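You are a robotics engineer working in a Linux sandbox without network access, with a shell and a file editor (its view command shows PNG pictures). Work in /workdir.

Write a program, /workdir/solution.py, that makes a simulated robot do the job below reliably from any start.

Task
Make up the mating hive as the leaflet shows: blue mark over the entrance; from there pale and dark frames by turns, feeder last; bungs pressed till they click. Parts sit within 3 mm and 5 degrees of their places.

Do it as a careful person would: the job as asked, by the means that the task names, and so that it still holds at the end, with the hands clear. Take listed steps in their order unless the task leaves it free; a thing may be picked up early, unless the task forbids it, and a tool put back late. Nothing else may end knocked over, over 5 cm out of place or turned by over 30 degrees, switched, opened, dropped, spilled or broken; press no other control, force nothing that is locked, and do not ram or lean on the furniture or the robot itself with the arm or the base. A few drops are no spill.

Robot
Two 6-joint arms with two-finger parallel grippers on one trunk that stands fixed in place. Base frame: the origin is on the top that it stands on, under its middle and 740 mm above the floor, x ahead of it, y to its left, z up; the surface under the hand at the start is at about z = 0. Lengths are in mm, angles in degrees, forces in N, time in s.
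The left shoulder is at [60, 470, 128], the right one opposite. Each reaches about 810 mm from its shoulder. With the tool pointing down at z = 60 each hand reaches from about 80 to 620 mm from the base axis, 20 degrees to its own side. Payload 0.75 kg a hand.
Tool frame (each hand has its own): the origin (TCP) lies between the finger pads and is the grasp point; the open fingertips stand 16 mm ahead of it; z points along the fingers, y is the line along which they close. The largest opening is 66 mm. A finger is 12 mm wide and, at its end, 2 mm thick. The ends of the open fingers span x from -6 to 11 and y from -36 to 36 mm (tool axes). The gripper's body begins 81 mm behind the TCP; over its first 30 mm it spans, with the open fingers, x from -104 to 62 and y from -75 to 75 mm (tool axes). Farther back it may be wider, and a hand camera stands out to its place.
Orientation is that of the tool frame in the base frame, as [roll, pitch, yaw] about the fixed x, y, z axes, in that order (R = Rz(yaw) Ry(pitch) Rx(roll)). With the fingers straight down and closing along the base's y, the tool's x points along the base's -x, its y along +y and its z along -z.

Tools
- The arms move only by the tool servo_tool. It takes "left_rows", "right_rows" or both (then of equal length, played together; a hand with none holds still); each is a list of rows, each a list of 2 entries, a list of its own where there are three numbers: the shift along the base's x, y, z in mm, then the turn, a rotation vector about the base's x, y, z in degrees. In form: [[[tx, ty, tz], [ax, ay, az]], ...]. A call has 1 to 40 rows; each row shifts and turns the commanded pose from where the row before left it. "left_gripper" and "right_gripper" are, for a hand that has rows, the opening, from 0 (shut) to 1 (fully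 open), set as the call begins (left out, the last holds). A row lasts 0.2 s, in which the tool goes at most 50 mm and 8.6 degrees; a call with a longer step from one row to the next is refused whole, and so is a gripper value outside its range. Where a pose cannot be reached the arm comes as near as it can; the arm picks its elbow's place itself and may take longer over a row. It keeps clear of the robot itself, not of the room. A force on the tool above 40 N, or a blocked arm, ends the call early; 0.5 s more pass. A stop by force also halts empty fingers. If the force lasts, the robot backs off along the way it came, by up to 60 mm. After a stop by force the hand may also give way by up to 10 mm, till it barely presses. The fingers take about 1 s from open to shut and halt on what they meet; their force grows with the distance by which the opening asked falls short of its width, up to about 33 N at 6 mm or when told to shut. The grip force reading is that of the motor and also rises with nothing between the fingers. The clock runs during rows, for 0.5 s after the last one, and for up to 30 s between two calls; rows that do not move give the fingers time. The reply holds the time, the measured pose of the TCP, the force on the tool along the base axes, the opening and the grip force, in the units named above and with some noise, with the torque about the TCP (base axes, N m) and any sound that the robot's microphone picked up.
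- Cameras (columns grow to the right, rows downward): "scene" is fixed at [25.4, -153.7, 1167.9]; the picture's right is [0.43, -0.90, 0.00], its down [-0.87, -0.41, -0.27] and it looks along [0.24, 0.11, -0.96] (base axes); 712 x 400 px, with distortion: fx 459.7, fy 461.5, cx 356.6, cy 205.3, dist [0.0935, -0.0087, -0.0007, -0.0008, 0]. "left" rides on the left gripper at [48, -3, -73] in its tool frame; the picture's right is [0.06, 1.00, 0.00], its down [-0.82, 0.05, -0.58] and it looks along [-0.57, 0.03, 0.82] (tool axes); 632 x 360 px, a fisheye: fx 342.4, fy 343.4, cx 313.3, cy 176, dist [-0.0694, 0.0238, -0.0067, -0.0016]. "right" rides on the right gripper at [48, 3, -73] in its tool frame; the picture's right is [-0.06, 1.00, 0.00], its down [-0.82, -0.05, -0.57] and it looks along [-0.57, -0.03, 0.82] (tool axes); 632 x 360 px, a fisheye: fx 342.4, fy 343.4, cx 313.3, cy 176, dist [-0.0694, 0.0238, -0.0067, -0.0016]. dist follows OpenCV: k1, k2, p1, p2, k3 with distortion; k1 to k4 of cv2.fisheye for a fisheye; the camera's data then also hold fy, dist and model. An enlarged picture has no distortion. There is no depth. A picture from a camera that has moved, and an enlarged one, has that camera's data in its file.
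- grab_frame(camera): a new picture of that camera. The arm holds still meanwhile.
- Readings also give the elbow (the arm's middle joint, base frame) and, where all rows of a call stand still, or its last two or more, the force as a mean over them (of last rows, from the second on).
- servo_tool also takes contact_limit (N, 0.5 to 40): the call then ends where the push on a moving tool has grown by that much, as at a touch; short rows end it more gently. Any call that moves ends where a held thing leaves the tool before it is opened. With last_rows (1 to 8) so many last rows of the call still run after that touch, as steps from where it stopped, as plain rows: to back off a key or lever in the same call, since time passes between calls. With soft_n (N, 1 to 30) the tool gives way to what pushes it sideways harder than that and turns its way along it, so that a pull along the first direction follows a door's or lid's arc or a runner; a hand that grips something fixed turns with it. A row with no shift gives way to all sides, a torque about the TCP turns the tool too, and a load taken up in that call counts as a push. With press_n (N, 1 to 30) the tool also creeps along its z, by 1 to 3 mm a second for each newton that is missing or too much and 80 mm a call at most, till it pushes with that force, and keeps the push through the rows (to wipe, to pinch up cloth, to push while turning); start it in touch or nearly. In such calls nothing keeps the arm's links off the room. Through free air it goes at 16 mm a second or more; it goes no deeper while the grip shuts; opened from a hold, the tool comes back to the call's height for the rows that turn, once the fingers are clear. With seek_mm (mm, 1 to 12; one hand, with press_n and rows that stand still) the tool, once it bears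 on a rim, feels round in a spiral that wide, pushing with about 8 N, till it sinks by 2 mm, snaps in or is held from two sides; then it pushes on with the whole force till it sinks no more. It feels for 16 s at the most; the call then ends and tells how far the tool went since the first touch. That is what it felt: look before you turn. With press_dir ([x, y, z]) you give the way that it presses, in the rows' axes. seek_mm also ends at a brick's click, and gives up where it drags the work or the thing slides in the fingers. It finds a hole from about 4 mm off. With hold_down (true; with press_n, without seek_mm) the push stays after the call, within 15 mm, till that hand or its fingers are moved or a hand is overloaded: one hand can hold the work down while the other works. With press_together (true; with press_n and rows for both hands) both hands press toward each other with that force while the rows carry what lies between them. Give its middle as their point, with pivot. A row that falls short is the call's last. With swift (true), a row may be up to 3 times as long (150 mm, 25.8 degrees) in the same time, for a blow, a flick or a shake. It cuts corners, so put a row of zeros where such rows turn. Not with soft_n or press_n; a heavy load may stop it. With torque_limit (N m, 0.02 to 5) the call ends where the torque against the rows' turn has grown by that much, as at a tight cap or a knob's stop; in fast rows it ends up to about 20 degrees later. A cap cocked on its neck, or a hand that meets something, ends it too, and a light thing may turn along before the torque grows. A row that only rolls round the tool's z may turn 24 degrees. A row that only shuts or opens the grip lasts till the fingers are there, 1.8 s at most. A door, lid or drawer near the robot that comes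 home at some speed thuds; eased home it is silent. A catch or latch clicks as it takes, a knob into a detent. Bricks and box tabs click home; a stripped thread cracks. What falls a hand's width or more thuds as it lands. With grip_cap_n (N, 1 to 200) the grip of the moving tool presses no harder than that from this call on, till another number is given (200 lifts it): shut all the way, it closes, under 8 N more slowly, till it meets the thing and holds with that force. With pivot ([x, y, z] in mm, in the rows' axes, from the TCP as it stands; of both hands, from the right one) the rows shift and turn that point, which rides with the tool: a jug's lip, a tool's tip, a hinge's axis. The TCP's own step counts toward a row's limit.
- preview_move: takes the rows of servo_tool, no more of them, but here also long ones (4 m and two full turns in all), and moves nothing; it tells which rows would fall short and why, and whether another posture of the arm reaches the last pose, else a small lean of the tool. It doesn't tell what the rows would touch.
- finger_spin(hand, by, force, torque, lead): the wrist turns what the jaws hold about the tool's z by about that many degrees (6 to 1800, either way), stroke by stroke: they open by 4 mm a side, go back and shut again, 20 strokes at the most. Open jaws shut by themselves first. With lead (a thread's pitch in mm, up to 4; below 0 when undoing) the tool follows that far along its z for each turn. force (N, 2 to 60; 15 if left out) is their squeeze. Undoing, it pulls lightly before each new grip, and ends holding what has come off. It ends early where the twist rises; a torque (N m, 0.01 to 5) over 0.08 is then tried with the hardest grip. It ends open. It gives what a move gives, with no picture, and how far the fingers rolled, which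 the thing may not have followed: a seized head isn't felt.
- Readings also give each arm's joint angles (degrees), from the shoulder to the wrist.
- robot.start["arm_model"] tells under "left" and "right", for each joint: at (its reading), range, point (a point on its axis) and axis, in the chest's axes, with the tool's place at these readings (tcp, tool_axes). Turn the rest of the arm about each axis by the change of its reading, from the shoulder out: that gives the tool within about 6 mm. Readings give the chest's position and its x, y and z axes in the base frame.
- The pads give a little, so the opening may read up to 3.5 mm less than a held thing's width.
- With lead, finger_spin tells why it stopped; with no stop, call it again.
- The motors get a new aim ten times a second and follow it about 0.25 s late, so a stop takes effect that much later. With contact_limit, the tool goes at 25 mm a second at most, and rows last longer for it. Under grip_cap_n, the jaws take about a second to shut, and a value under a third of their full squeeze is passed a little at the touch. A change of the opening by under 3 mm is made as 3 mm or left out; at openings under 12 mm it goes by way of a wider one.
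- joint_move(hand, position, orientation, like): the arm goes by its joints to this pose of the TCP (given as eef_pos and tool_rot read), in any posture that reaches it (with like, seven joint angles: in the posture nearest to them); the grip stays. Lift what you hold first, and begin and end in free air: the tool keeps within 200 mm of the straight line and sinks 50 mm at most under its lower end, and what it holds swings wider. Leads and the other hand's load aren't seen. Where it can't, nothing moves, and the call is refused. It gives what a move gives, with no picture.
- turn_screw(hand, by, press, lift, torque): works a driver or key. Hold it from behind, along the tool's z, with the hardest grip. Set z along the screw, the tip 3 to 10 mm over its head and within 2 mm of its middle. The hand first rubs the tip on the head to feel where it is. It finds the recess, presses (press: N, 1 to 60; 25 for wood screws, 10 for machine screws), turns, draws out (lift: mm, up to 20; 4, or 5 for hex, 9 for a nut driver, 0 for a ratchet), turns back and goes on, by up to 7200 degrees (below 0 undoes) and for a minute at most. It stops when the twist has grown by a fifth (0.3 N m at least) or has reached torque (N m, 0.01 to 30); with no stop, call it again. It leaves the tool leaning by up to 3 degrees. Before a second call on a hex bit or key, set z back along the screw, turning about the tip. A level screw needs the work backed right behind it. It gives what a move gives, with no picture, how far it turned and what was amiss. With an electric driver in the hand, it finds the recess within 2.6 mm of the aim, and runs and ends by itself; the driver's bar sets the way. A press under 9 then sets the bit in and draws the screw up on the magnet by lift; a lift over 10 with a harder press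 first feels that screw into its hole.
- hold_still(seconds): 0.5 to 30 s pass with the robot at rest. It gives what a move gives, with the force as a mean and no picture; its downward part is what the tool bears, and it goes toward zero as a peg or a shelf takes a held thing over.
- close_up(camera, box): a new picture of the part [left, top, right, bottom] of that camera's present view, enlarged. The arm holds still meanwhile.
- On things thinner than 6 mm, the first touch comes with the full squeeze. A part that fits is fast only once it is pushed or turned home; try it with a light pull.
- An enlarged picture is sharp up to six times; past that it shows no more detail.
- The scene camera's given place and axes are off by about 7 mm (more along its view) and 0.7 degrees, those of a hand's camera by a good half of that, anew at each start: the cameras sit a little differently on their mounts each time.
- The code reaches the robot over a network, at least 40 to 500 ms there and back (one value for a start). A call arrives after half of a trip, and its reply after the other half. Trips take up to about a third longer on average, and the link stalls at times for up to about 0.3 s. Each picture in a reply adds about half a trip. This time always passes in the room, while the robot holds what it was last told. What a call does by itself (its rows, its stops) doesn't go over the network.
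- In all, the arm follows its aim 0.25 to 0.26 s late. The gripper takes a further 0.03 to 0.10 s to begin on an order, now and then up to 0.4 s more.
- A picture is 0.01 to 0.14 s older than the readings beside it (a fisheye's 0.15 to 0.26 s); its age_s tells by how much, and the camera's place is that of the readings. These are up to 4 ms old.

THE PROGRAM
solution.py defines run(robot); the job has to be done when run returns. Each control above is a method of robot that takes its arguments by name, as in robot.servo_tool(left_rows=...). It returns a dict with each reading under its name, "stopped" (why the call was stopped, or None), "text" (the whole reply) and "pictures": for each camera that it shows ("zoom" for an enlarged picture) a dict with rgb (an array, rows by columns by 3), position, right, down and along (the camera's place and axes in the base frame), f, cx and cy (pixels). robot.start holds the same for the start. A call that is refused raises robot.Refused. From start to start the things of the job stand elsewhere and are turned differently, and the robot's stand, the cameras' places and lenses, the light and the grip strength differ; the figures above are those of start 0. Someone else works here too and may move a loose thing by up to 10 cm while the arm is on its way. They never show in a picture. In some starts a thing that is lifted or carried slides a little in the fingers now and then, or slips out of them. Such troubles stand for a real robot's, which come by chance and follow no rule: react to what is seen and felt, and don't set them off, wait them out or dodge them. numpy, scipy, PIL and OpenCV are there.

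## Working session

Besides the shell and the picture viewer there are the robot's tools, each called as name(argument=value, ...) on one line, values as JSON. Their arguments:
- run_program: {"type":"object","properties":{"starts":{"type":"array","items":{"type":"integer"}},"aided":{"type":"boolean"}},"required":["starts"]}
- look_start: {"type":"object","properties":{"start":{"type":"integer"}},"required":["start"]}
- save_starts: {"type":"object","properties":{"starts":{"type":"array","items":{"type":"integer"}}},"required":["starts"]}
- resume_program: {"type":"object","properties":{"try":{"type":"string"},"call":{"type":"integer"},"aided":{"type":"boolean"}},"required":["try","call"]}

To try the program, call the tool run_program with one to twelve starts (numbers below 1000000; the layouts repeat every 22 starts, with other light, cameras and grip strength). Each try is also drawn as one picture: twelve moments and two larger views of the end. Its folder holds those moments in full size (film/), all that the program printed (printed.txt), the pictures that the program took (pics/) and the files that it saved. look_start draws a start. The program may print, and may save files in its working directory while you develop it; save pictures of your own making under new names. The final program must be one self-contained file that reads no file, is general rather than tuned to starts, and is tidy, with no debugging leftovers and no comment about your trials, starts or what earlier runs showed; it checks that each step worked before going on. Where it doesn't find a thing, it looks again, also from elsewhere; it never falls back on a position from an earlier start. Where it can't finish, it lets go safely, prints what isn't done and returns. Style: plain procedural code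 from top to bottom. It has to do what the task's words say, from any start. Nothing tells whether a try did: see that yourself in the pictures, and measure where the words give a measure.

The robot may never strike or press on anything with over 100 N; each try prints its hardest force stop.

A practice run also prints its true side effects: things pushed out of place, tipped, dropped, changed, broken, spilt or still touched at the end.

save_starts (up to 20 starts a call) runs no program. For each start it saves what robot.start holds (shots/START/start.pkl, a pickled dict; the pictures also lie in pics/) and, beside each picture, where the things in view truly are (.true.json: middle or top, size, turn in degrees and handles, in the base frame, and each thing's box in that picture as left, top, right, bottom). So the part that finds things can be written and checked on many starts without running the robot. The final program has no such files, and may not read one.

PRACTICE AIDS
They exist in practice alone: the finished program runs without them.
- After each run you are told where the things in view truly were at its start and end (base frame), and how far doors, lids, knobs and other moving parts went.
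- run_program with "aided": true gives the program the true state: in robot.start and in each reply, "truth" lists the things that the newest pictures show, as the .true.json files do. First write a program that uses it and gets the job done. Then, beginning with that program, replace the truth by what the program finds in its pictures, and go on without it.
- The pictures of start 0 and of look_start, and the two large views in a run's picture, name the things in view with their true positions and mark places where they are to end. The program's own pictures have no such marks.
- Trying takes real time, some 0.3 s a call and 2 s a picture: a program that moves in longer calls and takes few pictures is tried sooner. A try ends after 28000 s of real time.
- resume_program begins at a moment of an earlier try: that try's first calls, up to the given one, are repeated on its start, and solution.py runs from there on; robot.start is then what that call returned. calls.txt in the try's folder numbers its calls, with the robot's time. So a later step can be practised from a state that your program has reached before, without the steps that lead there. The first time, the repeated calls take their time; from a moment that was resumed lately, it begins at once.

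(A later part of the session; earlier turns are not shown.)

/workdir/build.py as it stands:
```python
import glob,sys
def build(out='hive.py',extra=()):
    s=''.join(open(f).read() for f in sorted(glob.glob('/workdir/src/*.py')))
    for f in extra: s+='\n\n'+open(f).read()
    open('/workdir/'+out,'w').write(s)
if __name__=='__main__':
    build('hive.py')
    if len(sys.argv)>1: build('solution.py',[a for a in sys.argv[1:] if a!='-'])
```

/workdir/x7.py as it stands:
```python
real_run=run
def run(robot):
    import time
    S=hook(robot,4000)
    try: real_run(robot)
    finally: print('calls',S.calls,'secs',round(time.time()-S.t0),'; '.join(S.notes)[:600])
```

View /workdir/v/a.jpg

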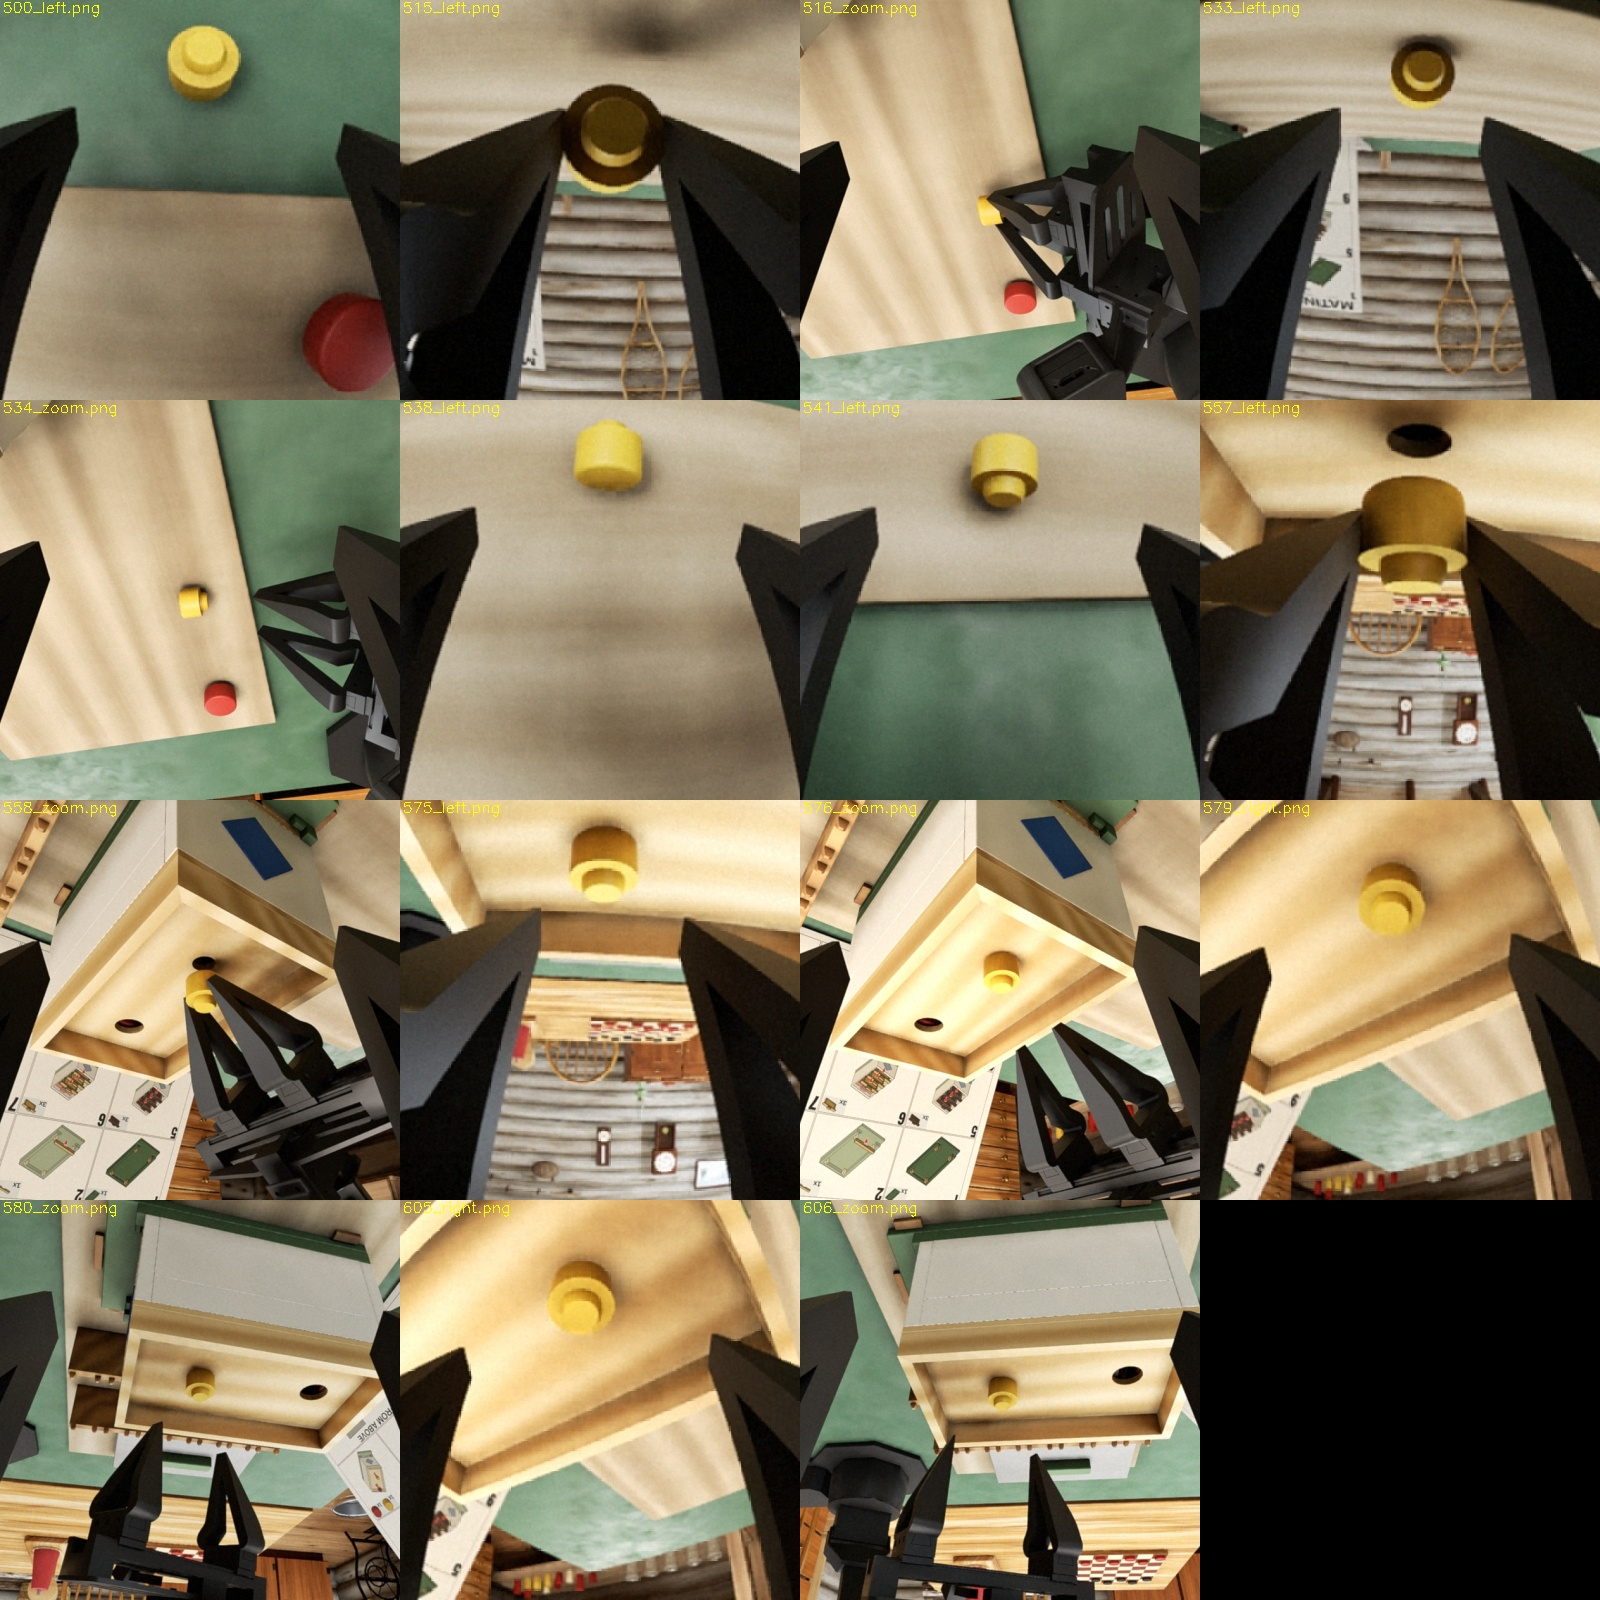

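```bash
cd /workdir && python3 build.py devhook.py x7.py && rm -rf runs/037_*/film
```

```text
(no output)
```

run_program(starts=[111,20,115,133])

```text
start 111: the program ran to its end; ended at 1499 s after 646 calls; force stops 1, the hardest at 41 N; side effects: none; picture: runs/043_start111/film.png
truly, at the start (base frame, mm): entrance block middle [222.0, 139.0, 15.0], turned -151.0 degrees; hive body middle [405.0, 125.0, 59.0], turned -90.0 degrees; pale wax frame middle [417.0, -225.0, 56.0], turned -90.0 degrees; dark comb frame middle [249.0, -225.0, 56.0], turned -90.0 degrees; pale wax frame middle [291.0, -225.0, 56.0], turned -90.0 degrees; dark comb frame middle [333.0, -225.0, 56.0], turned -90.0 degrees; pale wax frame middle [501.0, -225.0, 56.0], turned -90.0 degrees; dark comb frame middle [459.0, -225.0, 56.0], turned -90.0 degrees; frame feeder middle [375.0, -225.0, 56.0], turned -90.0 degrees; hive inner cover middle [476.0, 323.0, 23.0], turned -159.0 degrees; hive roof middle [405.0, -405.0, 32.0], turned -90.0 degrees; feed bung middle [264.0, 319.0, 20.0], turned -38.0 degrees; queen cell bung middle [170.0, 266.0, 11.0], turned -70.0 degrees; hive floor middle [374.0, -50.0, 28.0], turned -90.0 degrees; hive work board middle [375.0, -50.0, 40.0], turned -90.0 degrees; hive leaflet middle [652.0, -78.0, 133.0], turned -89.0 degrees
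truly, at the end (base frame, mm): entrance block middle [294.0, -51.0, 28.0], turned 90.0 degrees; hive body middle [390.0, -51.0, 86.0], turned -91.0 degrees; hive inner cover middle [391.0, -51.0, 147.0], turned -91.0 degrees; hive roof middle [391.0, -50.0, 167.0], turned 89.0 degrees; feed bung middle [453.0, -52.0, 147.0], turned 20.0 degrees
calls 646 secs 1612 entrance block x3; yellow bung x5; red bung: the right arm was stopped; red bung x3

start 20: the program ran to its end; ended at 1306 s after 622 calls; force stops 0; side effects: none; picture: runs/043_start20/film.png
truly, at the start (base frame, mm): entrance block middle [202.0, 236.0, 16.0], turned -63.0 degrees; hive body middle [355.0, 225.0, 59.0], turned -90.0 degrees; pale wax frame middle [367.0, -125.0, 56.0], turned -90.0 degrees; dark comb frame middle [199.0, -125.0, 56.0], turned -90.0 degrees; pale wax frame middle [241.0, -125.0, 56.0], turned -90.0 degrees; dark comb frame middle [283.0, -125.0, 56.0], turned -90.0 degrees; pale wax frame middle [451.0, -125.0, 56.0], turned -90.0 degrees; dark comb frame middle [409.0, -125.0, 56.0], turned -90.0 degrees; frame feeder middle [325.0, -125.0, 56.0], turned -90.0 degrees; hive inner cover middle [313.0, 450.0, 22.0], turned 172.0 degrees; hive roof middle [293.0, -341.0, 32.0], turned -159.0 degrees; feed bung middle [183.0, 521.0, 11.0], turned 169.0 degrees; queen cell bung middle [183.0, 412.0, 20.0], turned 29.0 degrees; hive floor middle [324.0, 50.0, 28.0], turned -90.0 degrees; hive work board middle [325.0, 50.0, 40.0], turned -90.0 degrees; hive leaflet middle [601.0, 90.0, 133.0], turned -91.0 degrees
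truly, at the end (base frame, mm): entrance block middle [244.0, 50.0, 28.0], turned -90.0 degrees; hive body middle [340.0, 51.0, 86.0], turned -90.0 degrees; hive inner cover middle [340.0, 51.0, 147.0], turned -90.0 degrees; hive roof middle [338.0, 51.0, 167.0], turned 90.0 degrees; feed bung middle [402.0, 51.0, 148.0], turned -41.0 degrees; queen cell bung middle [300.0, 50.0, 147.0], turned -120.0 degrees
calls 622 secs 1418 feeder x2; dark frame 3 x2; pale frame 1 x2; yellow bung x2; red bung x2

start 115: the program ran to its end; ended at 1480 s after 811 calls; force stops 2, the hardest at 42 N; side effects: none; picture: runs/043_start115/film.png
truly, at the start (base frame, mm): entrance block middle [235.0, 180.0, 16.0], turned 118.0 degrees; hive body middle [405.0, 125.0, 59.0], turned -90.0 degrees; pale wax frame middle [417.0, -225.0, 56.0], turned -90.0 degrees; dark comb frame middle [249.0, -225.0, 56.0], turned -90.0 degrees; pale wax frame middle [291.0, -225.0, 56.0], turned -90.0 degrees; dark comb frame middle [333.0, -225.0, 56.0], turned -90.0 degrees; pale wax frame middle [501.0, -225.0, 56.0], turned -90.0 degrees; dark comb frame middle [459.0, -225.0, 56.0], turned -90.0 degrees; frame feeder middle [375.0, -225.0, 56.0], turned -90.0 degrees; hive inner cover middle [446.0, 335.0, 27.0], turned 159.0 degrees; hive roof middle [503.0, -419.0, 32.0], turned -66.0 degrees; feed bung middle [187.0, 329.0, 16.0], turned 91.0 degrees; queen cell bung middle [245.0, 425.0, 11.0], turned -152.0 degrees; hive floor middle [374.0, -50.0, 28.0], turned -90.0 degrees; hive work board middle [375.0, -50.0, 40.0], turned -90.0 degrees; hive leaflet middle [675.0, -14.0, 133.0], turned -88.0 degrees
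truly, at the end (base frame, mm): entrance block middle [293.0, -50.0, 28.0], turned 90.0 degrees; hive body middle [391.0, -50.0, 86.0], turned -90.0 degrees; hive inner cover middle [391.0, -51.0, 147.0], turned -90.0 degrees; hive roof middle [389.0, -51.0, 167.0], turned -90.0 degrees; feed bung middle [453.0, -51.0, 147.0], turned 93.0 degrees; queen cell bung middle [351.0, -51.0, 147.0], turned 27.0 degrees
calls 811 secs 1764 yellow bung x2; red bung: the right arm was stopped; red bung: the right arm was stopped; red bung x12

start 133: the program ran to its end; ended at 1239 s after 589 calls; force stops 0; side effects: none; picture: runs/043_start133/film.png
truly, at the start (base frame, mm): entrance block middle [222.0, 139.0, 15.0], turned -151.0 degrees; hive body middle [405.0, 125.0, 59.0], turned -90.0 degrees; pale wax frame middle [417.0, -225.0, 56.0], turned -90.0 degrees; dark comb frame middle [249.0, -225.0, 56.0], turned -90.0 degrees; pale wax frame middle [291.0, -225.0, 56.0], turned -90.0 degrees; dark comb frame middle [333.0, -225.0, 56.0], turned -90.0 degrees; pale wax frame middle [501.0, -225.0, 56.0], turned -90.0 degrees; dark comb frame middle [459.0, -225.0, 56.0], turned -90.0 degrees; frame feeder middle [375.0, -225.0, 56.0], turned -90.0 degrees; hive inner cover middle [476.0, 323.0, 23.0], turned -159.0 degrees; hive roof middle [405.0, -405.0, 32.0], turned -90.0 degrees; feed bung middle [264.0, 319.0, 20.0], turned -38.0 degrees; queen cell bung middle [170.0, 266.0, 11.0], turned -70.0 degrees; hive floor middle [374.0, -50.0, 28.0], turned -90.0 degrees; hive work board middle [375.0, -50.0, 40.0], turned -90.0 degrees; hive leaflet middle [652.0, -78.0, 133.0], turned -89.0 degrees
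truly, at the end (base frame, mm): entrance block middle [293.0, -49.0, 28.0], turned 89.0 degrees; hive body middle [391.0, -50.0, 86.0], turned -91.0 degrees; hive inner cover middle [391.0, -51.0, 147.0], turned -91.0 degrees; hive roof middle [391.0, -52.0, 167.0], turned 89.0 degrees; feed bung middle [453.0, -52.0, 147.0], turned 22.0 degrees
calls 589 secs 1370 entrance block x2; dark frame 3: the right arm was stopped; dark frame 3 x2; yellow bung x5; red bung x2
```

```bash
cd /workdir && sed -n '/CHECKPOINT red bung/,/DONE red/p' runs/043_start115/log.txt | cut -c1-330
```

```text
[ 979 c476] CHECKPOINT red bung call 476
[ 981 c477] PLAN99 red bung left  w 32.0 tip [-1. -2. 12.] roll 8 lean 13>30@-30 camtop goal [473.4 -41.3 136.5]
[ 987 c480]   look100 l:50/0.64 d0.0/0.0
[ 988 c480]   locate101 l red bung 130 True plain 0.52 43/0.27 mid[204.2 338.8  11.1] up[-0.  0.  1.] yaw-0 d[-0.9 -1.9 -2. ] 
[ 989 c481] PLAN102 red bung left  w 32.0 tip [-2.  1. 12.] roll 0 lean 30>30@-30 camtop goal [473.4 -41.3 136.5]
[ 992 c483]   look103 l:49/0.82 d0.0/0.0
[ 993 c483]   locate104 l red bung 130 True plain 0.55 46/0.24 mid[205.2 338.9  11.7] up[-0. -0.  1.] yaw0 d[1.  0.1 0.6] 
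[ 997 c487]    width 33.1 of 32.0
[1020 c496]   look105 l:234/0.62 d0.8/0.1 r:386/0.72 d0.2/0.1 | red bung 67/0.19 at[472.4 -40.4 137.7] d[-0.9 -0.3  0.9][0.9 2.  0.1]
[1021 c496]   look106 l:241/0.60 d0.0/0.0 r:391/0.72 d0.0/0.0 | red bung 78/0.18 at[468.7 -44.6 137.6] d[-5.1 -3.9  0.7][-13.5   7.8   0.9]
[1042 c507]    lower -0.1,0.1,13 1.5,-0.6,6 1.2,-1,1.2 0.3,-0.4,0.2 0.1,-0.5,0 [-0.5 -0.4  0.2] F [2.0, -4.7, 10.9] w 33.1
[1048 c510]     push [0 0] 15N:0.1,-0.1,-0.1 13N:0.1,-0.0,-0.2 17N:0.3,0.4,-0.2
[1055 c515]   look107 l:362/0.68 d0.7/0.0 r:489/0.69 d0.5/0.1 | red bung 100/0.24 at[475.3 -41.2 136.2] d[ 1.4  0.3 -0.1][ 0.1 -1.7  0. ]
[1055 c515]   look108 l:317/0.71 d0.0/0.0
[1056 c515]   locate109 l red bung 130 True plain 0.71 87/0.54 mid[471.2 -41.  152.2] up[-1.   -0.   -0.06] yaw-177 d[-2.6  0.3  5. ] 
[1059 c515] PLAN110 red bung right  w 32.0 tip [ 4.  0. 18.] roll -0 lean 26>30@180 camunder REST [ 126.2 -200.1   15.3]
[1072 c519]   look111 r:227/0.70 d1.8/0.0
[1073 c519]   locate112 r red bung 130 True plain 0.77 56/0.79 mid[476.7 -40.7 151.9] up[-0.99  0.11  0.1 ] yaw-131 d[ 5.5  0.3 -0.3] 
[1073 c519] PLAN113 red bung right  w 32.0 tip [-3. -0. 13.] roll -3 lean 39>45@60 camtop goal [473.4 -41.3 136.5]
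[1079 c522]   look114 r:221/0.66 d0.3/0.1
[1081 c522]   locate115 r red bung 130 True plain 1.13 49/0.81 mid[477.3 -40.8 151.7] up[ 0.99 -0.06  0.09] yaw36 d[ 0.6 -0.  -0.1] 
[1087 c526]    width 30.2 of 32.0
[1113 c533]   look116 r:179/0.77 d0.9/0.1 l:532/0.68 d1.3/0.2 | red bung 92/0.56 at[475.1 -45.2 151.6] d[ 0.7 -1.8  0.2][-0.3 -0.4  0.3]
[1126 c541]    lower -0,0.3,12.1 -1.1,1.2,9.3 -0.6,1.8,5.3 0,0.3,1.2 0.2,0.6,0.4 [ 0.1 -0.4  0.4] F [-2.4, -1.3, 5.1] w 30.2
[1135 c544]     push [0 0] 10N:-0.1,-0.0,-0.0 14N:-0.0,-0.1,-0.0 20N:-0.0,-0.1,-0.0
[1148 c549]   look117 r:289/0.77 d0.7/0.0 l:587/0.66 d0.8/0.0 | red bung 116/0.67 at[473.5 -41.3 137.1] d[-0.2 -0.5  0.2][ 0.2 -0.3 -0. ]
[1148 c549] PLAN118 red bung right  w 32.0 tip [-2. -0. 12.] roll -1 lean 21>20@60 camunder goal [473.4 -41.3 136.5]
[1156 c552]   look119 r:288/0.73 d0.3/0.0 l:588/0.68 d0.1/0.1 | red bung 116/0.67 at[473.4 -41.3 137.1] d[-0.1 -0.1 -0. ][-0.1  0.1 -0. ]
[1190 c567]     push [0.3 0.1] 4N:-0.0,0.1,0.1 6N:0.2,0.2,-0.0 16N:0.2,0.2,-0.2 18N:0.3,0.2,-0.2 13N:0.3,0.3,-0.1 20N:0.3,0.2,-0.1 26N:0.3,0.2,-0.2 19N:0.3,0.2,-0.1 25N:0.3,0.1,-0.1 30N:0.2,0.1,-0.1 31N:0.2,0.1,-0.1 39N:0.2,-0.0,-0.1
[1199 c571]   look120 r:238/0.79 d0.1/0.0 l:596/0.69 d0.3/0.0 | red bung 108/0.70 at[473.8 -40.5 137.2] d[0.4 0.9 0.2][-1.  0. -0.]
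[1199 c571] PLAN121 red bung right  w 32.0 tip [-2. -0. 12.] roll -1 lean 20>20@60 camunder goal [473.4 -41.3 136.5]
[1203 c574]   look122 r:285/0.73 d0.2/0.0 l:589/0.69 d0.1/0.0 | red bung 116/0.68 at[473.9 -40.2 137.1] d[ 0.   0.2 -0.2][ 0.9 -0.1  0. ]
[1235 c590]    STOPPED stopped in row 2 (right hand): the force on the tool passed its limit at 40 N (the readings are from after the stop); the commanded pose is now the measured one | t: 1070.9 left_eef_pos: [401.8, 146.5, 298.3] left_tool_rot: [178.3, 20.4, 101.0] left_force: [-0.1, 0.7, 0.0] left_torque: [0.02, -0.03, 0.04] 
[1235 c590]     push [-0.1 -1.1] 5N:-0.3,-0.5,0.2 9N:-0.3,-0.6,0.1 13N:-0.4,-0.6,-0.0 11N:-0.3,-0.6,0.1 14N:-0.3,-0.6,-0.0 23N:-0.3,-0.7,-0.0 16N:-0.3,-0.7,0.1 23N:-0.2,-0.8,0.1 32N:-0.2,-0.9,-0.0 30N:-0.2,-0.9,-0.0
[1235 c590] MISHAP the right arm was stopped @ ['advance', 'press_home', 'bear_down', 'send']
[1242 c595] PLAN123 red bung right  w 32.0 tip [-2.  0. 12.] roll -1 lean 20>20@60 camunder goal [473.4 -41.3 136.5]
[1246 c598]   look124 r:283/0.74 d0.0/0.0 l:591/0.68 d0.1/0.0 | red bung 116/0.67 at[474.  -40.7 137.1] d[ 0.1 -0.5  0. ][ 0.  0. -0.]
[1278 c612]     push [-0.3 -0.6] 5N:0.1,0.3,0.0 14N:-0.0,0.3,-0.3 14N:0.1,0.2,-0.3 19N:-0.0,0.0,-0.3 20N:-0.0,0.1,-0.3 23N:-0.1,-0.1,-0.3 27N:-0.2,-0.3,-0.3 31N:-0.3,-0.4,-0.3 33N:-0.6,-0.4,-0.4 24N:-0.7,-0.5,-0.2 37N:-0.8,-0.7,-0.4
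[1286 c616]   look125 r:235/0.79 d0.3/0.0 l:597/0.71 d0.7/0.1 | red bung 104/0.70 at[474.2 -40.6 137.2] d[0.2 0.1 0.1][-1.1  0.1 -0. ]
[1286 c616] PLAN126 red bung right  w 32.0 tip [-2.  0. 12.] roll -1 lean 20>20@60 camunder goal [473.4 -41.3 136.5]
[1291 c619]   look127 r:293/0.73 d0.2/0.0 l:590/0.70 d0.0/0.0 | red bung 116/0.66 at[474.2 -40.3 137.1] d[ 0.1  0.3 -0.1][ 0.9 -0.3  0. ]
[1330 c637]     push [-0.4 -1. ] 14N:-0.2,-0.2,-0.2 10N:-0.3,-0.5,-0.2 10N:-0.6,-0.6,-0.2 19N:-0.8,-0.8,-0.2 17N:-0.8,-0.9,-0.2 23N:-0.7,-1.0,-0.2 18N:-0.7,-1.0,-0.1 20N:-0.8,-1.0,-0.1 31N:-0.8,-1.1,-0.2 26N:-0.8,-1.1,-0.1 32N:-0.8,-1.3,-0.1 30N:-0.8,-1.3,-0.1 31N:-0.9,-1.4,0.2 38N:-0.9,-1.5,0.0
[1337 c641]   look128 r:237/0.79 d0.2/0.0 l:596/0.70 d0.2/0.1 | red bung 108/0.69 at[474.2 -40.8 137.2] d[-0.1 -0.5  0. ][-0.5  0.3 -0. ]
[1337 c641] PLAN129 red bung right  w 32.0 tip [-2.  0. 12.] roll -1 lean 20>20@60 camunder goal [473.4 -41.3 136.5]
[1342 c644]   look130 r:294/0.74 d0.3/0.0 l:588/0.70 d0.0/0.0 | red bung 116/0.67 at[474.2 -40.6 137.1] d[ 0.   0.2 -0.1][ 0.7 -0.2  0. ]
[1381 c662]    STOPPED stopped in row 2 (right hand): the force on the tool passed its limit at 42 N (the readings are from after the stop); the commanded pose is now the measured one | t: 1156.0 left_eef_pos: [401.7, 146.5, 299.4] left_tool_rot: [177.9, 20.4, 100.8] left_force: [0.1, -0.3, 0.8] left_torque: [0.0, -0.01, -0.05] 
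[1381 c662]     push [-0.5 -0.6] 15N:-0.8,-0.4,-0.2 12N:-0.8,-0.5,-0.2 14N:-1.0,-0.8,-0.2 12N:-1.0,-0.8,-0.1 14N:-1.1,-0.9,-0.1 16N:-1.1,-0.9,-0.1 20N:-1.1,-1.0,-0.2 23N:-1.1,-1.0,-0.1 22N:-1.1,-1.1,-0.2 25N:-1.1,-1.1,-0.2 31N:-1.1,-1.1,-0.2 33N:-1.1,-1.1,-0.2 32N:-1.0,-1.1,-0.1
[1381 c662] MISHAP the right arm was stopped @ ['advance', 'press_home', 'bear_down', 'send']
[1410 c683]   look131 l:690/0.68 d0.4/0.0
[1412 c685]   look132 l:1073/0.63 d0.4/0.1
[1415 c687]   look133 l:546/0.70 d0.1/0.0
[1422 c690]   look134 r:755/0.65 d0.1/0.0
[1426 c692]   look135 r:396/0.66 d0.6/0.0
[1432 c694]   look136 r:859/0.58 d0.6/0.0
[1436 c695]   look137 s:1407/0.72
[1470 c695] FALLEN red bung [138, 139, 140, 141, 142, 143, 144] ([477.0, -45.0, 154.0], 'tilt', 179)
[1473 c695] PLAN145 red bung left  w 32.0 tip [ 1.  2. 13.] roll -0 lean 49>40@-120 camunder REST [462.1 288.4  24.3]
[1492 c697]   look146 l:519/0.72 d1.4/0.1 | red bung 114/0.59 at[478.3 -44.8 164.3] d[ 0.9  0.2 -0.3][-0.5  0.1  0. ]
[1533 c709]    width 29.5 of 30.2
[1535 c711]   look147 l:289/0.62 d0.8/0.1 r:0/0.00 d0.0/0.0 | red bung 109/0.48 at[464.5 289.7  38.4] d[2.1 3.6 0.4][ 1.1 -0.6 -0.2]
[1550 c721]    lower 0.1,0.1,13.7 0.7,-0,9.3 1.2,-0.1,5.8 0.3,-0.3,1.6 0.3,-0.4,1.6 [-0.1 -0.1  0.1] F [0.1, 0.8, 8.9] w 29.5
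[1556 c726]   look148 l:356/0.70 d0.3/0.0 r:0/0.00 d0.0/0.0 | red bung 114/0.58 at[461.9 286.9  25.8] d[-0.5 -1.  -0. ][ 3.2 -1.9 -0.3]
[1557 c726] PLAN149 red bung left  w 32.0 tip [ 3.  0. 13.] roll -0 lean 49>45@-60 camtop goal [473.4 -41.3 136.5]
[1568 c730]   look150 l:82/0.79 d0.8/0.2
[1569 c730]   locate151 l red bung 130 True plain 0.97 56/0.66 mid[456.6 278.6  24.8] up[-1.  -0.1 -0. ] yaw149 d[ 0.1  0.9 -0.3] 
[1575 c734]    width 30.2 of 32.0
[1597 c739]    width 29.9 of 30.2
[1601 c741]   look152 l:337/0.75 d0.9/0.0 r:397/0.66 d0.8/0.1 | red bung 101/0.56 at[474.7 -38.6 152.3] d[-0.1  2.1  1.3][ 3.1  1.9 -0.2]
[1635 c752]    lower 0.2,0.3,13 -0.5,-0.7,10.7 0.8,0.1,6.6 1.1,-0.1,4.9 0.9,-0.2,4.1 [-0.4 -0.4  0.1] F [1.9, -2.2, 9.4] w 29.9
[1643 c755]     push [0 0] 12N:-0.0,0.0,-0.1 13N:-0.2,0.1,-0.4 17N:-0.2,0.0,-0.8
[1653 c760]   look153 l:455/0.77 d0.5/0.1 r:444/0.73 d0.4/0.1 | red bung 115/0.67 at[473.4 -41.4 140. ] d[-0.9  0.1  0.2][-0.7  0.1 -0. ]
[1653 c760] PLAN154 red bung right  w 32.0 tip [ 1. -1. 12.] roll -1 lean 20>20@60 camunder goal [473.4 -41.3 136.5]
[1664 c764]   look155 r:292/0.73 d0.1/0.1 l:592/0.68 d0.5/0.0 | red bung 116/0.66 at[473.  -41.5 140.1] d[-0.4 -0.1  0.1][ 0.3  1.5 -0. ]
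[1686 c775]    SOUND snap
[1688 c776]     push [0.2 0.1] 9N:0.2,0.1,-0.1 10N:0.3,-0.3,-0.4 9N:0.2,-0.5,-0.5 11N:-0.4,-1.2,-1.0 12N:-0.4,-1.4,-1.1 15N:0.1,-1.6,-1.4 19N:0.9,-1.3,-1.8 19N:0.6,-0.2,-3.9 33N:0.6,-0.2,-4.0
[1697 c780]   look156 r:226/0.76 d0.0/0.0 l:576/0.69 d0.2/0.0 | red bung 102/0.71 at[473.1 -41.4 136.3] d[ 0.1  0.  -3.9][ 1.   0.9 -0. ]
[1697 c780] DONE red bung 12 [-0.3 -0.2 -0.2] [ 0.6  1.5 -0.1]
```

```bash
cd /workdir && sed -n '/CHECKPOINT yellow bung/,/DONE red/p' runs/043_start111/log.txt | grep -v -E "width|lower" | cut -c1-300; echo; sed -n '/CHECKPOINT yellow bung/,/DONE yellow/p' runs/043_start133/log.txt | grep -E "PLAN|locate" | cut -c1-200
```

```text
[1112 c450] CHECKPOINT yellow bung call 450
[1118 c451] PLAN112 yellow bung left  w 24.0 tip [-2. -0. 14.] roll 0 lean 40>50@0 camunder REST [244.2 182.   20.4]
[1130 c455]   look113 l:14/0.80 d0.0/0.0
[1131 c455]   locate114 l yellow bung 130 True plain 1.24 116/0.53 mid[170.3 257.3  13.9] up[-0. -0. -1.] yaw-0 d[ 1.2 -0.   2.1] 
[1160 c468]   look115 l:155/0.69 d0.7/0.1 r:144/0.73 d0.2/0.1 | yellow bung 118/0.59 at[245.9 180.8  34.7] d[2.8 0.8 0.4][0.  6.9 2.2]
[1184 c479]   look116 l:364/0.67 d1.7/0.1 r:250/0.71 d0.1/0.0 | yellow bung 186/0.55 at[248.2 184.6  21.9] d[4.3 4.  1.1][ 0.1  2.8 -1.8]
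[1185 c479] PLAN117 yellow bung left  w 24.0 tip [ 3. -0. 13.] roll 0 lean 43>50@-90 camunder goal [351.2 -56.9 136.6]
[1193 c483]   look118 l:65/0.84 d1.0/0.0
[1194 c483]   locate119 l yellow bung 130 True plain 0.67 96/0.29 mid[263.  183.3  24.4] up[-1.   0.1 -0. ] yaw177 d[ 4.  -0.9  3.1] 
[1195 c483] PLAN120 yellow bung left  w 24.0 tip [ 3. -0. 13.] roll 3 lean 40>50@-90 camunder goal [351.2 -56.9 136.6]
[1199 c485]   look121 l:26/0.88 d0.0/0.0
[1200 c485]   locate122 l yellow bung 130 True plain 0.84 69/0.50 mid[259.7 184.9  21.9] up[-1.   0.1 -0. ] yaw87 d[-3.4  1.6 -2.5] 
[1200 c485] PLAN123 yellow bung left  w 24.0 tip [ 3.  0. 13.] roll -3 lean 40>50@-90 camtop goal [351.2 -56.9 136.6]
[1209 c489]   look124 l:77/0.80 d0.4/0.1
[1211 c489]   locate125 l yellow bung 130 True plain 0.92 59/0.58 mid[259.  184.9  21.5] up[-1.   0.1  0. ] yaw86 d[-0.6 -0.  -0.4] 
[1257 c503]   look126 l:196/0.77 d1.0/0.1 r:692/0.69 d1.0/0.2 | yellow bung 103/0.59 at[350.7 -57.9 151.9] d[-0.6 -1.1 -0.2][2.  0.2 0.1]
[1289 c512]     push [0 0] 10N:-0.0,0.1,-0.2 13N:0.1,0.0,-1.0 14N:0.0,0.2,-1.9
[1300 c517]   look127 l:316/0.74 d0.5/0.1 r:754/0.69 d0.6/0.1 | yellow bung 118/0.64 at[351.2 -56.8 139. ] d[-0.8  0.1  0.1][ 0.4  0.2 -0. ]
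[1300 c517] PLAN128 yellow bung right  w 24.0 tip [ 1. -0. 12.] roll 1 lean 10>10@60 camunder goal [351.2 -56.9 136.6]
[1310 c521]   look129 r:431/0.70 d0.1/0.0 l:986/0.64 d0.6/0.0 | yellow bung 118/0.64 at[351.  -56.8 138.7] d[-0.2 -0.  -0.4][0.  1.2 0. ]
[1331 c531]    SOUND snap
[1334 c532]     push [-0.6  0. ] 12N:-0.1,-0.1,-0.3 9N:-0.9,-1.0,-0.7 17N:-0.9,-0.9,-0.8 20N:-0.8,-0.8,-0.9 13N:-0.8,-0.8,-0.9 17N:-1.1,-0.1,-3.1 18N:-0.9,-0.2,-3.2
[1343 c536]   look130 r:370/0.72 d0.1/0.0 l:987/0.64 d0.2/0.0 | yellow bung 102/0.70 at[351.  -56.9 136.1] d[-0.  -0.1 -2.6][ 1.1 -1.2 -0. ]
[1343 c536] DONE yellow bung 5 [-0.2  0.  -0.5] [1.3 0.7 0.9]
[1343 c536] CHECKPOINT red bung call 536
[1345 c537] PLAN131 red bung left  w 32.0 tip [-2. -3. 13.] roll -0 lean 45>45@-60 camtop goal [453.2 -57.2 136.5]
[1352 c540]   look132 l:30/0.91 d0.0/0.0
[1353 c540]   locate133 l red bung 130 True plain 1.05 57/0.68 mid[262.5 311.5  20.1] up[0. 0. 1.] yaw-0 d[-0.3  1.4  0.5] 
[1383 c552]   look134 l:214/0.73 d1.4/0.1 r:389/0.64 d0.7/0.1 | red bung 102/0.57 at[450.7 -58.7 150.9] d[-1.7 -1.1 -0.3][1.  0.1 0.4]
[1409 c560]    unsettled [-0.6  1.4 -1.8] 0.3
[1431 c567]     push [0 0] 13N:0.0,0.0,-0.1 14N:-0.1,0.3,-0.5 19N:-0.4,0.8,-2.0
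[1443 c572]   look135 l:274/0.77 d0.3/0.0 r:432/0.70 d0.2/0.0 | red bung 109/0.66 at[454.4 -59.8 139.9] d[ 0.5 -0.8  0.8][-11.1  -0.7  -0. ]
[1443 c572] PLAN136 red bung right  w 32.0 tip [ 1. -2. 12.] roll -6 lean 21>30@60 camunder goal [453.2 -57.2 136.5]
[1455 c577]   look137 r:323/0.74 d0.1/0.1 l:560/0.65 d0.5/0.0 | red bung 117/0.64 at[453.8 -59.7 139.9] d[-0.5  0.1 -0. ][ 0.8  2.1 -0.4]
[1496 c594]     push [-1.2 -1.7] 7N:-0.4,-0.1,-0.4 9N:-0.7,-0.3,-0.6 12N:-0.1,-0.3,-0.8 20N:-0.2,-0.4,-0.9 21N:-0.6,-0.5,-0.9 24N:-1.7,-0.6,-0.8 28N:-1.9,-0.8,-0.8 27N:-2.0,-1.0,-0.9 31N:-2.0,-1.4,-1.0 32N:-2.1,-1.5,-1.1 36N:-2.2,-1.7,-1.2
[1496 c594] MISHAP the right arm was stopped @ ['advance', 'press_home', 'bear_down', 'send']
[1506 c599] PLAN138 red bung right  w 32.0 tip [ 1. -2. 12.] roll -4 lean 20>30@60 camunder goal [453.2 -57.2 136.5]
[1511 c602]   look139 r:320/0.74 d1.2/0.1 l:544/0.65 d0.5/0.1 | red bung 118/0.65 at[453.1 -57.4 139.5] d[-0.8  2.3 -0.4][ 7.6  3.6 -0.9]
[1527 c609]    SOUND snap
[1529 c610]     push [-1.9 -1.1] 8N:0.0,-0.0,-0.2 16N:-0.0,0.0,-0.3 16N:-0.2,-0.2,-0.4 19N:-2.5,-2.0,-2.2 19N:-2.6,-2.3,-2.5
[1539 c614]   look140 r:338/0.79 d0.4/0.1 l:549/0.67 d0.0/0.0 | red bung 100/0.76 at[452.6 -57.5 136.3] d[-0.4 -0.1 -3.2][ 3.5 -2.9 -0.2]
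[1539 c614] DONE red bung 3 [-0.5 -0.2 -0.3] [ 0.2  2.2 -0. ]

[ 948 c404] PLAN99 yellow bung left  w 24.0 tip [-1.  2. 13.] roll 4 lean 34>40@180 camunder REST [272.1 189.1  20.4]
[ 958 c408]   locate101 l yellow bung 130 True plain 0.75 89/0.77 mid[179.6 317.   11.9] up[-0.12 -0.07 -0.99] yaw0 d[ 4.2 50.3 -0.8] 
[ 963 c409] PLAN102 yellow bung left  w 24.0 tip [ 2. -1. 14.] roll -7 lean 42>45@60 camunder REST [395.3 300.4  20.4]
[ 972 c412]   locate104 l yellow bung 130 True plain 1.21 118/0.57 mid[179.5 316.6  13.4] up[ 0. -0. -1.] yaw0 d[-0.  -0.5  1.5] 
[ 978 c413] PLAN105 yellow bung left  w 24.0 tip [ 1. -2. 14.] roll 0 lean 45>45@60 camunder REST [395.3 300.4  20.4]
[ 981 c415]   locate107 l yellow bung 130 True plain 1.22 116/0.57 mid[179.5 316.3  13.2] up[ 0. -0. -1.] yaw-0 d[-0.  -0.2 -0.2] 
[1025 c439] PLAN110 yellow bung left  w 24.0 tip [ 3. -0. 13.] roll 0 lean 47>45@-90 camunder goal [357.1 -49.3 136.2]
[1035 c443]   locate112 l yellow bung 130 True plain 0.82 70/0.40 mid[404.7 309.3  19.6] up[-0.95 -0.32 -0.  ] yaw-31 d[ 1.3  1.8 -2.8] 
[1125 c476] PLAN115 yellow bung right  w 24.0 tip [-1.  0. 12.] roll -1 lean 9>10@59 camunder goal [357.1 -49.3 136.2]
```

```bash
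cd /workdir; ls; wc -l src/*.py; ls runs | tail -12
```

```text
__pycache__
build.py
cams006.pkl
cases.py
colours.pkl
dev.py
devhook.py
devworld.py
e1.py
e10.py
e11.py
e12.py
e13.py
e2.py
e3.py
e4.py
e5.py
e6.py
e7.py
e8.py
e9.py
ed.py
err9.pkl
fake.py
geo.py
geo1.pkl
hive.py
mkres.py
mock.py
mont.py
pics
proto.py
refit.py
rep.py
runs
sheet.py
shots
solution.py
solution_clean_030.py
solution_clean_042.py
src
src_ctx4
src_ctx5
src_ctx6
src_ctx7
src_ctx8
src_ctx9
start0
t1.py
t10.py
t11.py
t12.py
t13.py
t14.py
t15.py
t16.py
t17.py
t18.py
t19.py
t2.py
t20.py
t21.py
t22.py
t23.py
t24.py
t25.py
t26.py
t27.py
t28.py
t29.py
t3.py
t30.py
t31.py
t32.py
t32b.py
t33.py
t34.py
t35.py
t36.py
t37.py
t38.py
t39.py
t4.py
t40.py
t41.py
t42.py
t43.py
t44.py
t45.py
t46.py
t47.py
t48.py
t49.py
t5.py
t50.py
t51.py
t52.py
t53.py
t54.py
t55.py
t56.py
t57.py
t58.py
t59.py
t6.py
t60.py
t61.py
t62.py
t7.py
t8.py
t9.py
tab.py
truth.py
two.sh
undef.py
v
x1.py
x10.py
x11.py
x2.py
x3.py
x4.py
x5.py
x6.py
x7.py
x8.py
x9.py
    88 src/a_poses.py
    82 src/b_shapes.py
    99 src/c_arms.py
   299 src/d_vision.py
   121 src/e_parts.py
   125 src/f_motion.py
   266 src/g_plan.py
   127 src/h_look.py
   299 src/i_survey.py
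   164 src/i_tumble.py
   149 src/j_work.py
   224 src/k_job.py
  2043 total
038_start78
039_start53
040_start46
041_start61
042_start111
042_start122
042_start20
042_start21
043_start111
043_start115
043_start133
043_start20
```

```bash
cd /workdir; cat src/h_look.py
```

```text
# ---------------------------------------------------------------------------
# Looking with the hands' cameras.
# ---------------------------------------------------------------------------

def travel(job, arm, goal):
    """Brings the arm to these joints by a clear route; an empty hand opens on the way."""
    for corner in route(job, arm, goal)[1:]:
        opening = {arm.hand + "_gripper": 1.0} if (corner == goal).all() and not arm.held else {}
        if np.abs(corner - arm.joints).max() > 0.5 or (opening and arm.width < FULL_OPENING - 2):
            drive(job, arm, np.linspace(arm.joints, corner, 12), 28 if arm.held else 42, **opening)


def screen_arms(job, view, camera):
    """Notes in a view where the arms stand in its way."""
    shapes = []
    for arm in job.arms.values():
        shapes += arm_shapes(arm)[2:3] if arm is view["arm"] else arm_shapes(arm)[:4]
    view["screens"] = [(form, inverse(camera) @ at) for form, at in shapes]
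    return view


def hand_view(job, arm, close=False):
    """A new picture from a hand's camera, of its whole view or enlarged about the middle."""
    if close:
        half = int(0.4 * arm.lens["f"])
        x, y = int(arm.lens["cx"]), int(arm.lens["cy"])
        picture = job.robot.close_up(camera=arm.hand, box=[x - half, y - half, x + half, y + half])["pictures"]["zoom"]
    else:
        picture = job.robot.grab_frame(camera=arm.hand)["pictures"][arm.hand]
    return screen_arms(job, dict(make_view(picture), arm=arm, joints=arm.joints), hand_at(arm) @ arm.mount)


def find_mount(arm, views):
    """Finds where the camera sits on its hand, from the open fingers in its pictures."""
    items = {"fingers": item(np.eye(4), None, finger_outline()), "camera": item(arm.given_mount, doubt_of(arm.given_mount, 3, 0.5))}
    shots = [(dict(view, screens=[]), "camera") for view in views]
    best_fit(shots, items, "camera", search(shots, items, "camera"), (8, 5, 3, 3))
    arm.mount = items["camera"]["at"]
    arm.lens = dict(views[0], screens=[(fingers(FULL_OPENING), inverse(arm.mount))])
    return items["camera"]


def camera_item(job, view):
    if view["arm"] is None:
        return item(job.scene_camera, doubt_of(job.scene_camera, 2, 0.2))
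    camera, slopes = error_slopes(view["arm"], view["joints"])
    return item(camera, np.linalg.cholesky(2 * slopes @ view["arm"].covariance @ slopes.T + np.diag(spread(1.2, 0.35) ** 2)))


def look(job, views, thing=None, doubt=None):
    """Finds the cameras, named by their numbers, from the firm things and then the thing itself, and notes the sightings."""
    items = {name: item(other.at, None, other.form, other.firm) for name, other in job.things.items()}
    shots = [(view, number) for number, view in enumerate(views)]
    for view, number in shots:
        items[number] = camera_item(job, view)
        fit([(view, number)], items, (8, 5, 3))
        if view["arm"] and items[number]["count"] > 60 and (len(view["arm"].sightings) < 3 or items[number]["score"] < 0.3):
            best_fit([(view, number)], items, number, [items[number]["at"]] + search([(view, number)], items, number, 4000))
    if thing:
        items[thing.name] = item(thing.at, doubt, thing.form)
        best_fit(shots, items, thing.name, [thing.at] + search(shots, items, thing.name, keep=3))
    fit(shots, items, (3, 2))
    for view, number in shots:
        if view["arm"] and items[number]["count"] > 60 and items[number]["score"] > 0.3:
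            earlier = [sighting for sighting in view["arm"].sightings if sighting[0] is not view["joints"]]
            view["arm"].sightings = earlier + [(view["joints"], items[number]["at"], items[number]["covariance"])]
            learn_errors(view["arm"])
    return items


def examine(job, views, thing, shift, turn, pivot=None):
    """Finds a thing that is within about shift mm and turn degrees of where it is believed to be. Returns how well it fits, or 0."""
    pivot = pose(carry(thing.at, thing.kind.middle)) if pivot is None else pivot
    result = look(job, views, thing, doubt_of(thing.at, shift, turn, pivot))[thing.name]
    if result["count"] < 20 or result["score"] < 0.3:
        return 0
    thing.at = result["at"]
    return result["score"]


def two_views(job, arm, watcher):
    return [hand_view(job, arm)] + ([hand_view(job, watcher, close=True)] if watcher else [])


def examine_held(job, arm, watcher):
    """Finds how the held part sits in the fingers."""
    thing, views = arm.held, two_views(job, arm, watcher)
    for scale in (1, 3):
        thing.at = hand_at(arm) @ arm.grip
        if examine(job, views, thing, np.multiply((2.5, 1.5, 2.5), scale), np.multiply((3, 4, 3), scale), hand_at(arm) @ pose(FINGERTIP)):
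            arm.grip = inverse(hand_at(arm)) @ thing.at
            return


def views_of(job, arm, targets, count):
    """New views of these places from a hand's camera, in postures as unlike as can be."""
    hands = []
    for target, heading, lean, distance in product(targets, range(0, 360, 20), (-35, -20, -5, 10), (260, 320, 380)):
        turn = hand_turn(heading, lean)
        hands.append(pose(target - turn @ carry(arm.mount, (0, 0, distance)), turn))
    options, spare = joints_to(arm, np.array(hands))
    options = options[(spare > 15) & (np.abs(options[:, 5]) < 130) & (np.array(hands)[:, 2, 3] > CRUISING_HEIGHT + 20)]
    options = np.array([joints for joints in options if room_around(job, arm, joints, 55) > 50]).reshape(-1, 6)
    distances = -np.abs(options - REST_JOINTS).sum(1)
    for number in range(min(count, len(options))):
        joints = options[distances.argmax()]
        travel(job, arm, joints)
        yield hand_view(job, arm)
        distances = np.minimum(distances if number else np.inf, np.linalg.norm((options - joints) * (2, 2, 2, 1, 1, 0.4), axis=1))


def calibrate(job):
    """Lets each hand look at the board from several sides, to learn where its camera sits and how its arm errs."""
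    for arm in job.arms.values():
        views = [arm.lens]
        for view in views_of(job, arm, carry(job.things["board"].at, [(-30, -80, 30), (-30, 0, 30)]), 9):
            views.append(view)
            if len(views) < 4:
                find_mount(arm, views)
            examine(job, [view], job.things["floor"], (1, 1, 0.2), (0.1, 0.1, 0.5))
            if len(arm.sightings) == 5:
                break
        if len(arm.sightings) < 2:
            raise Mishap(f"the {arm.hand} camera can't make out the board")
        travel(job, arm, REST_JOINTS)
```

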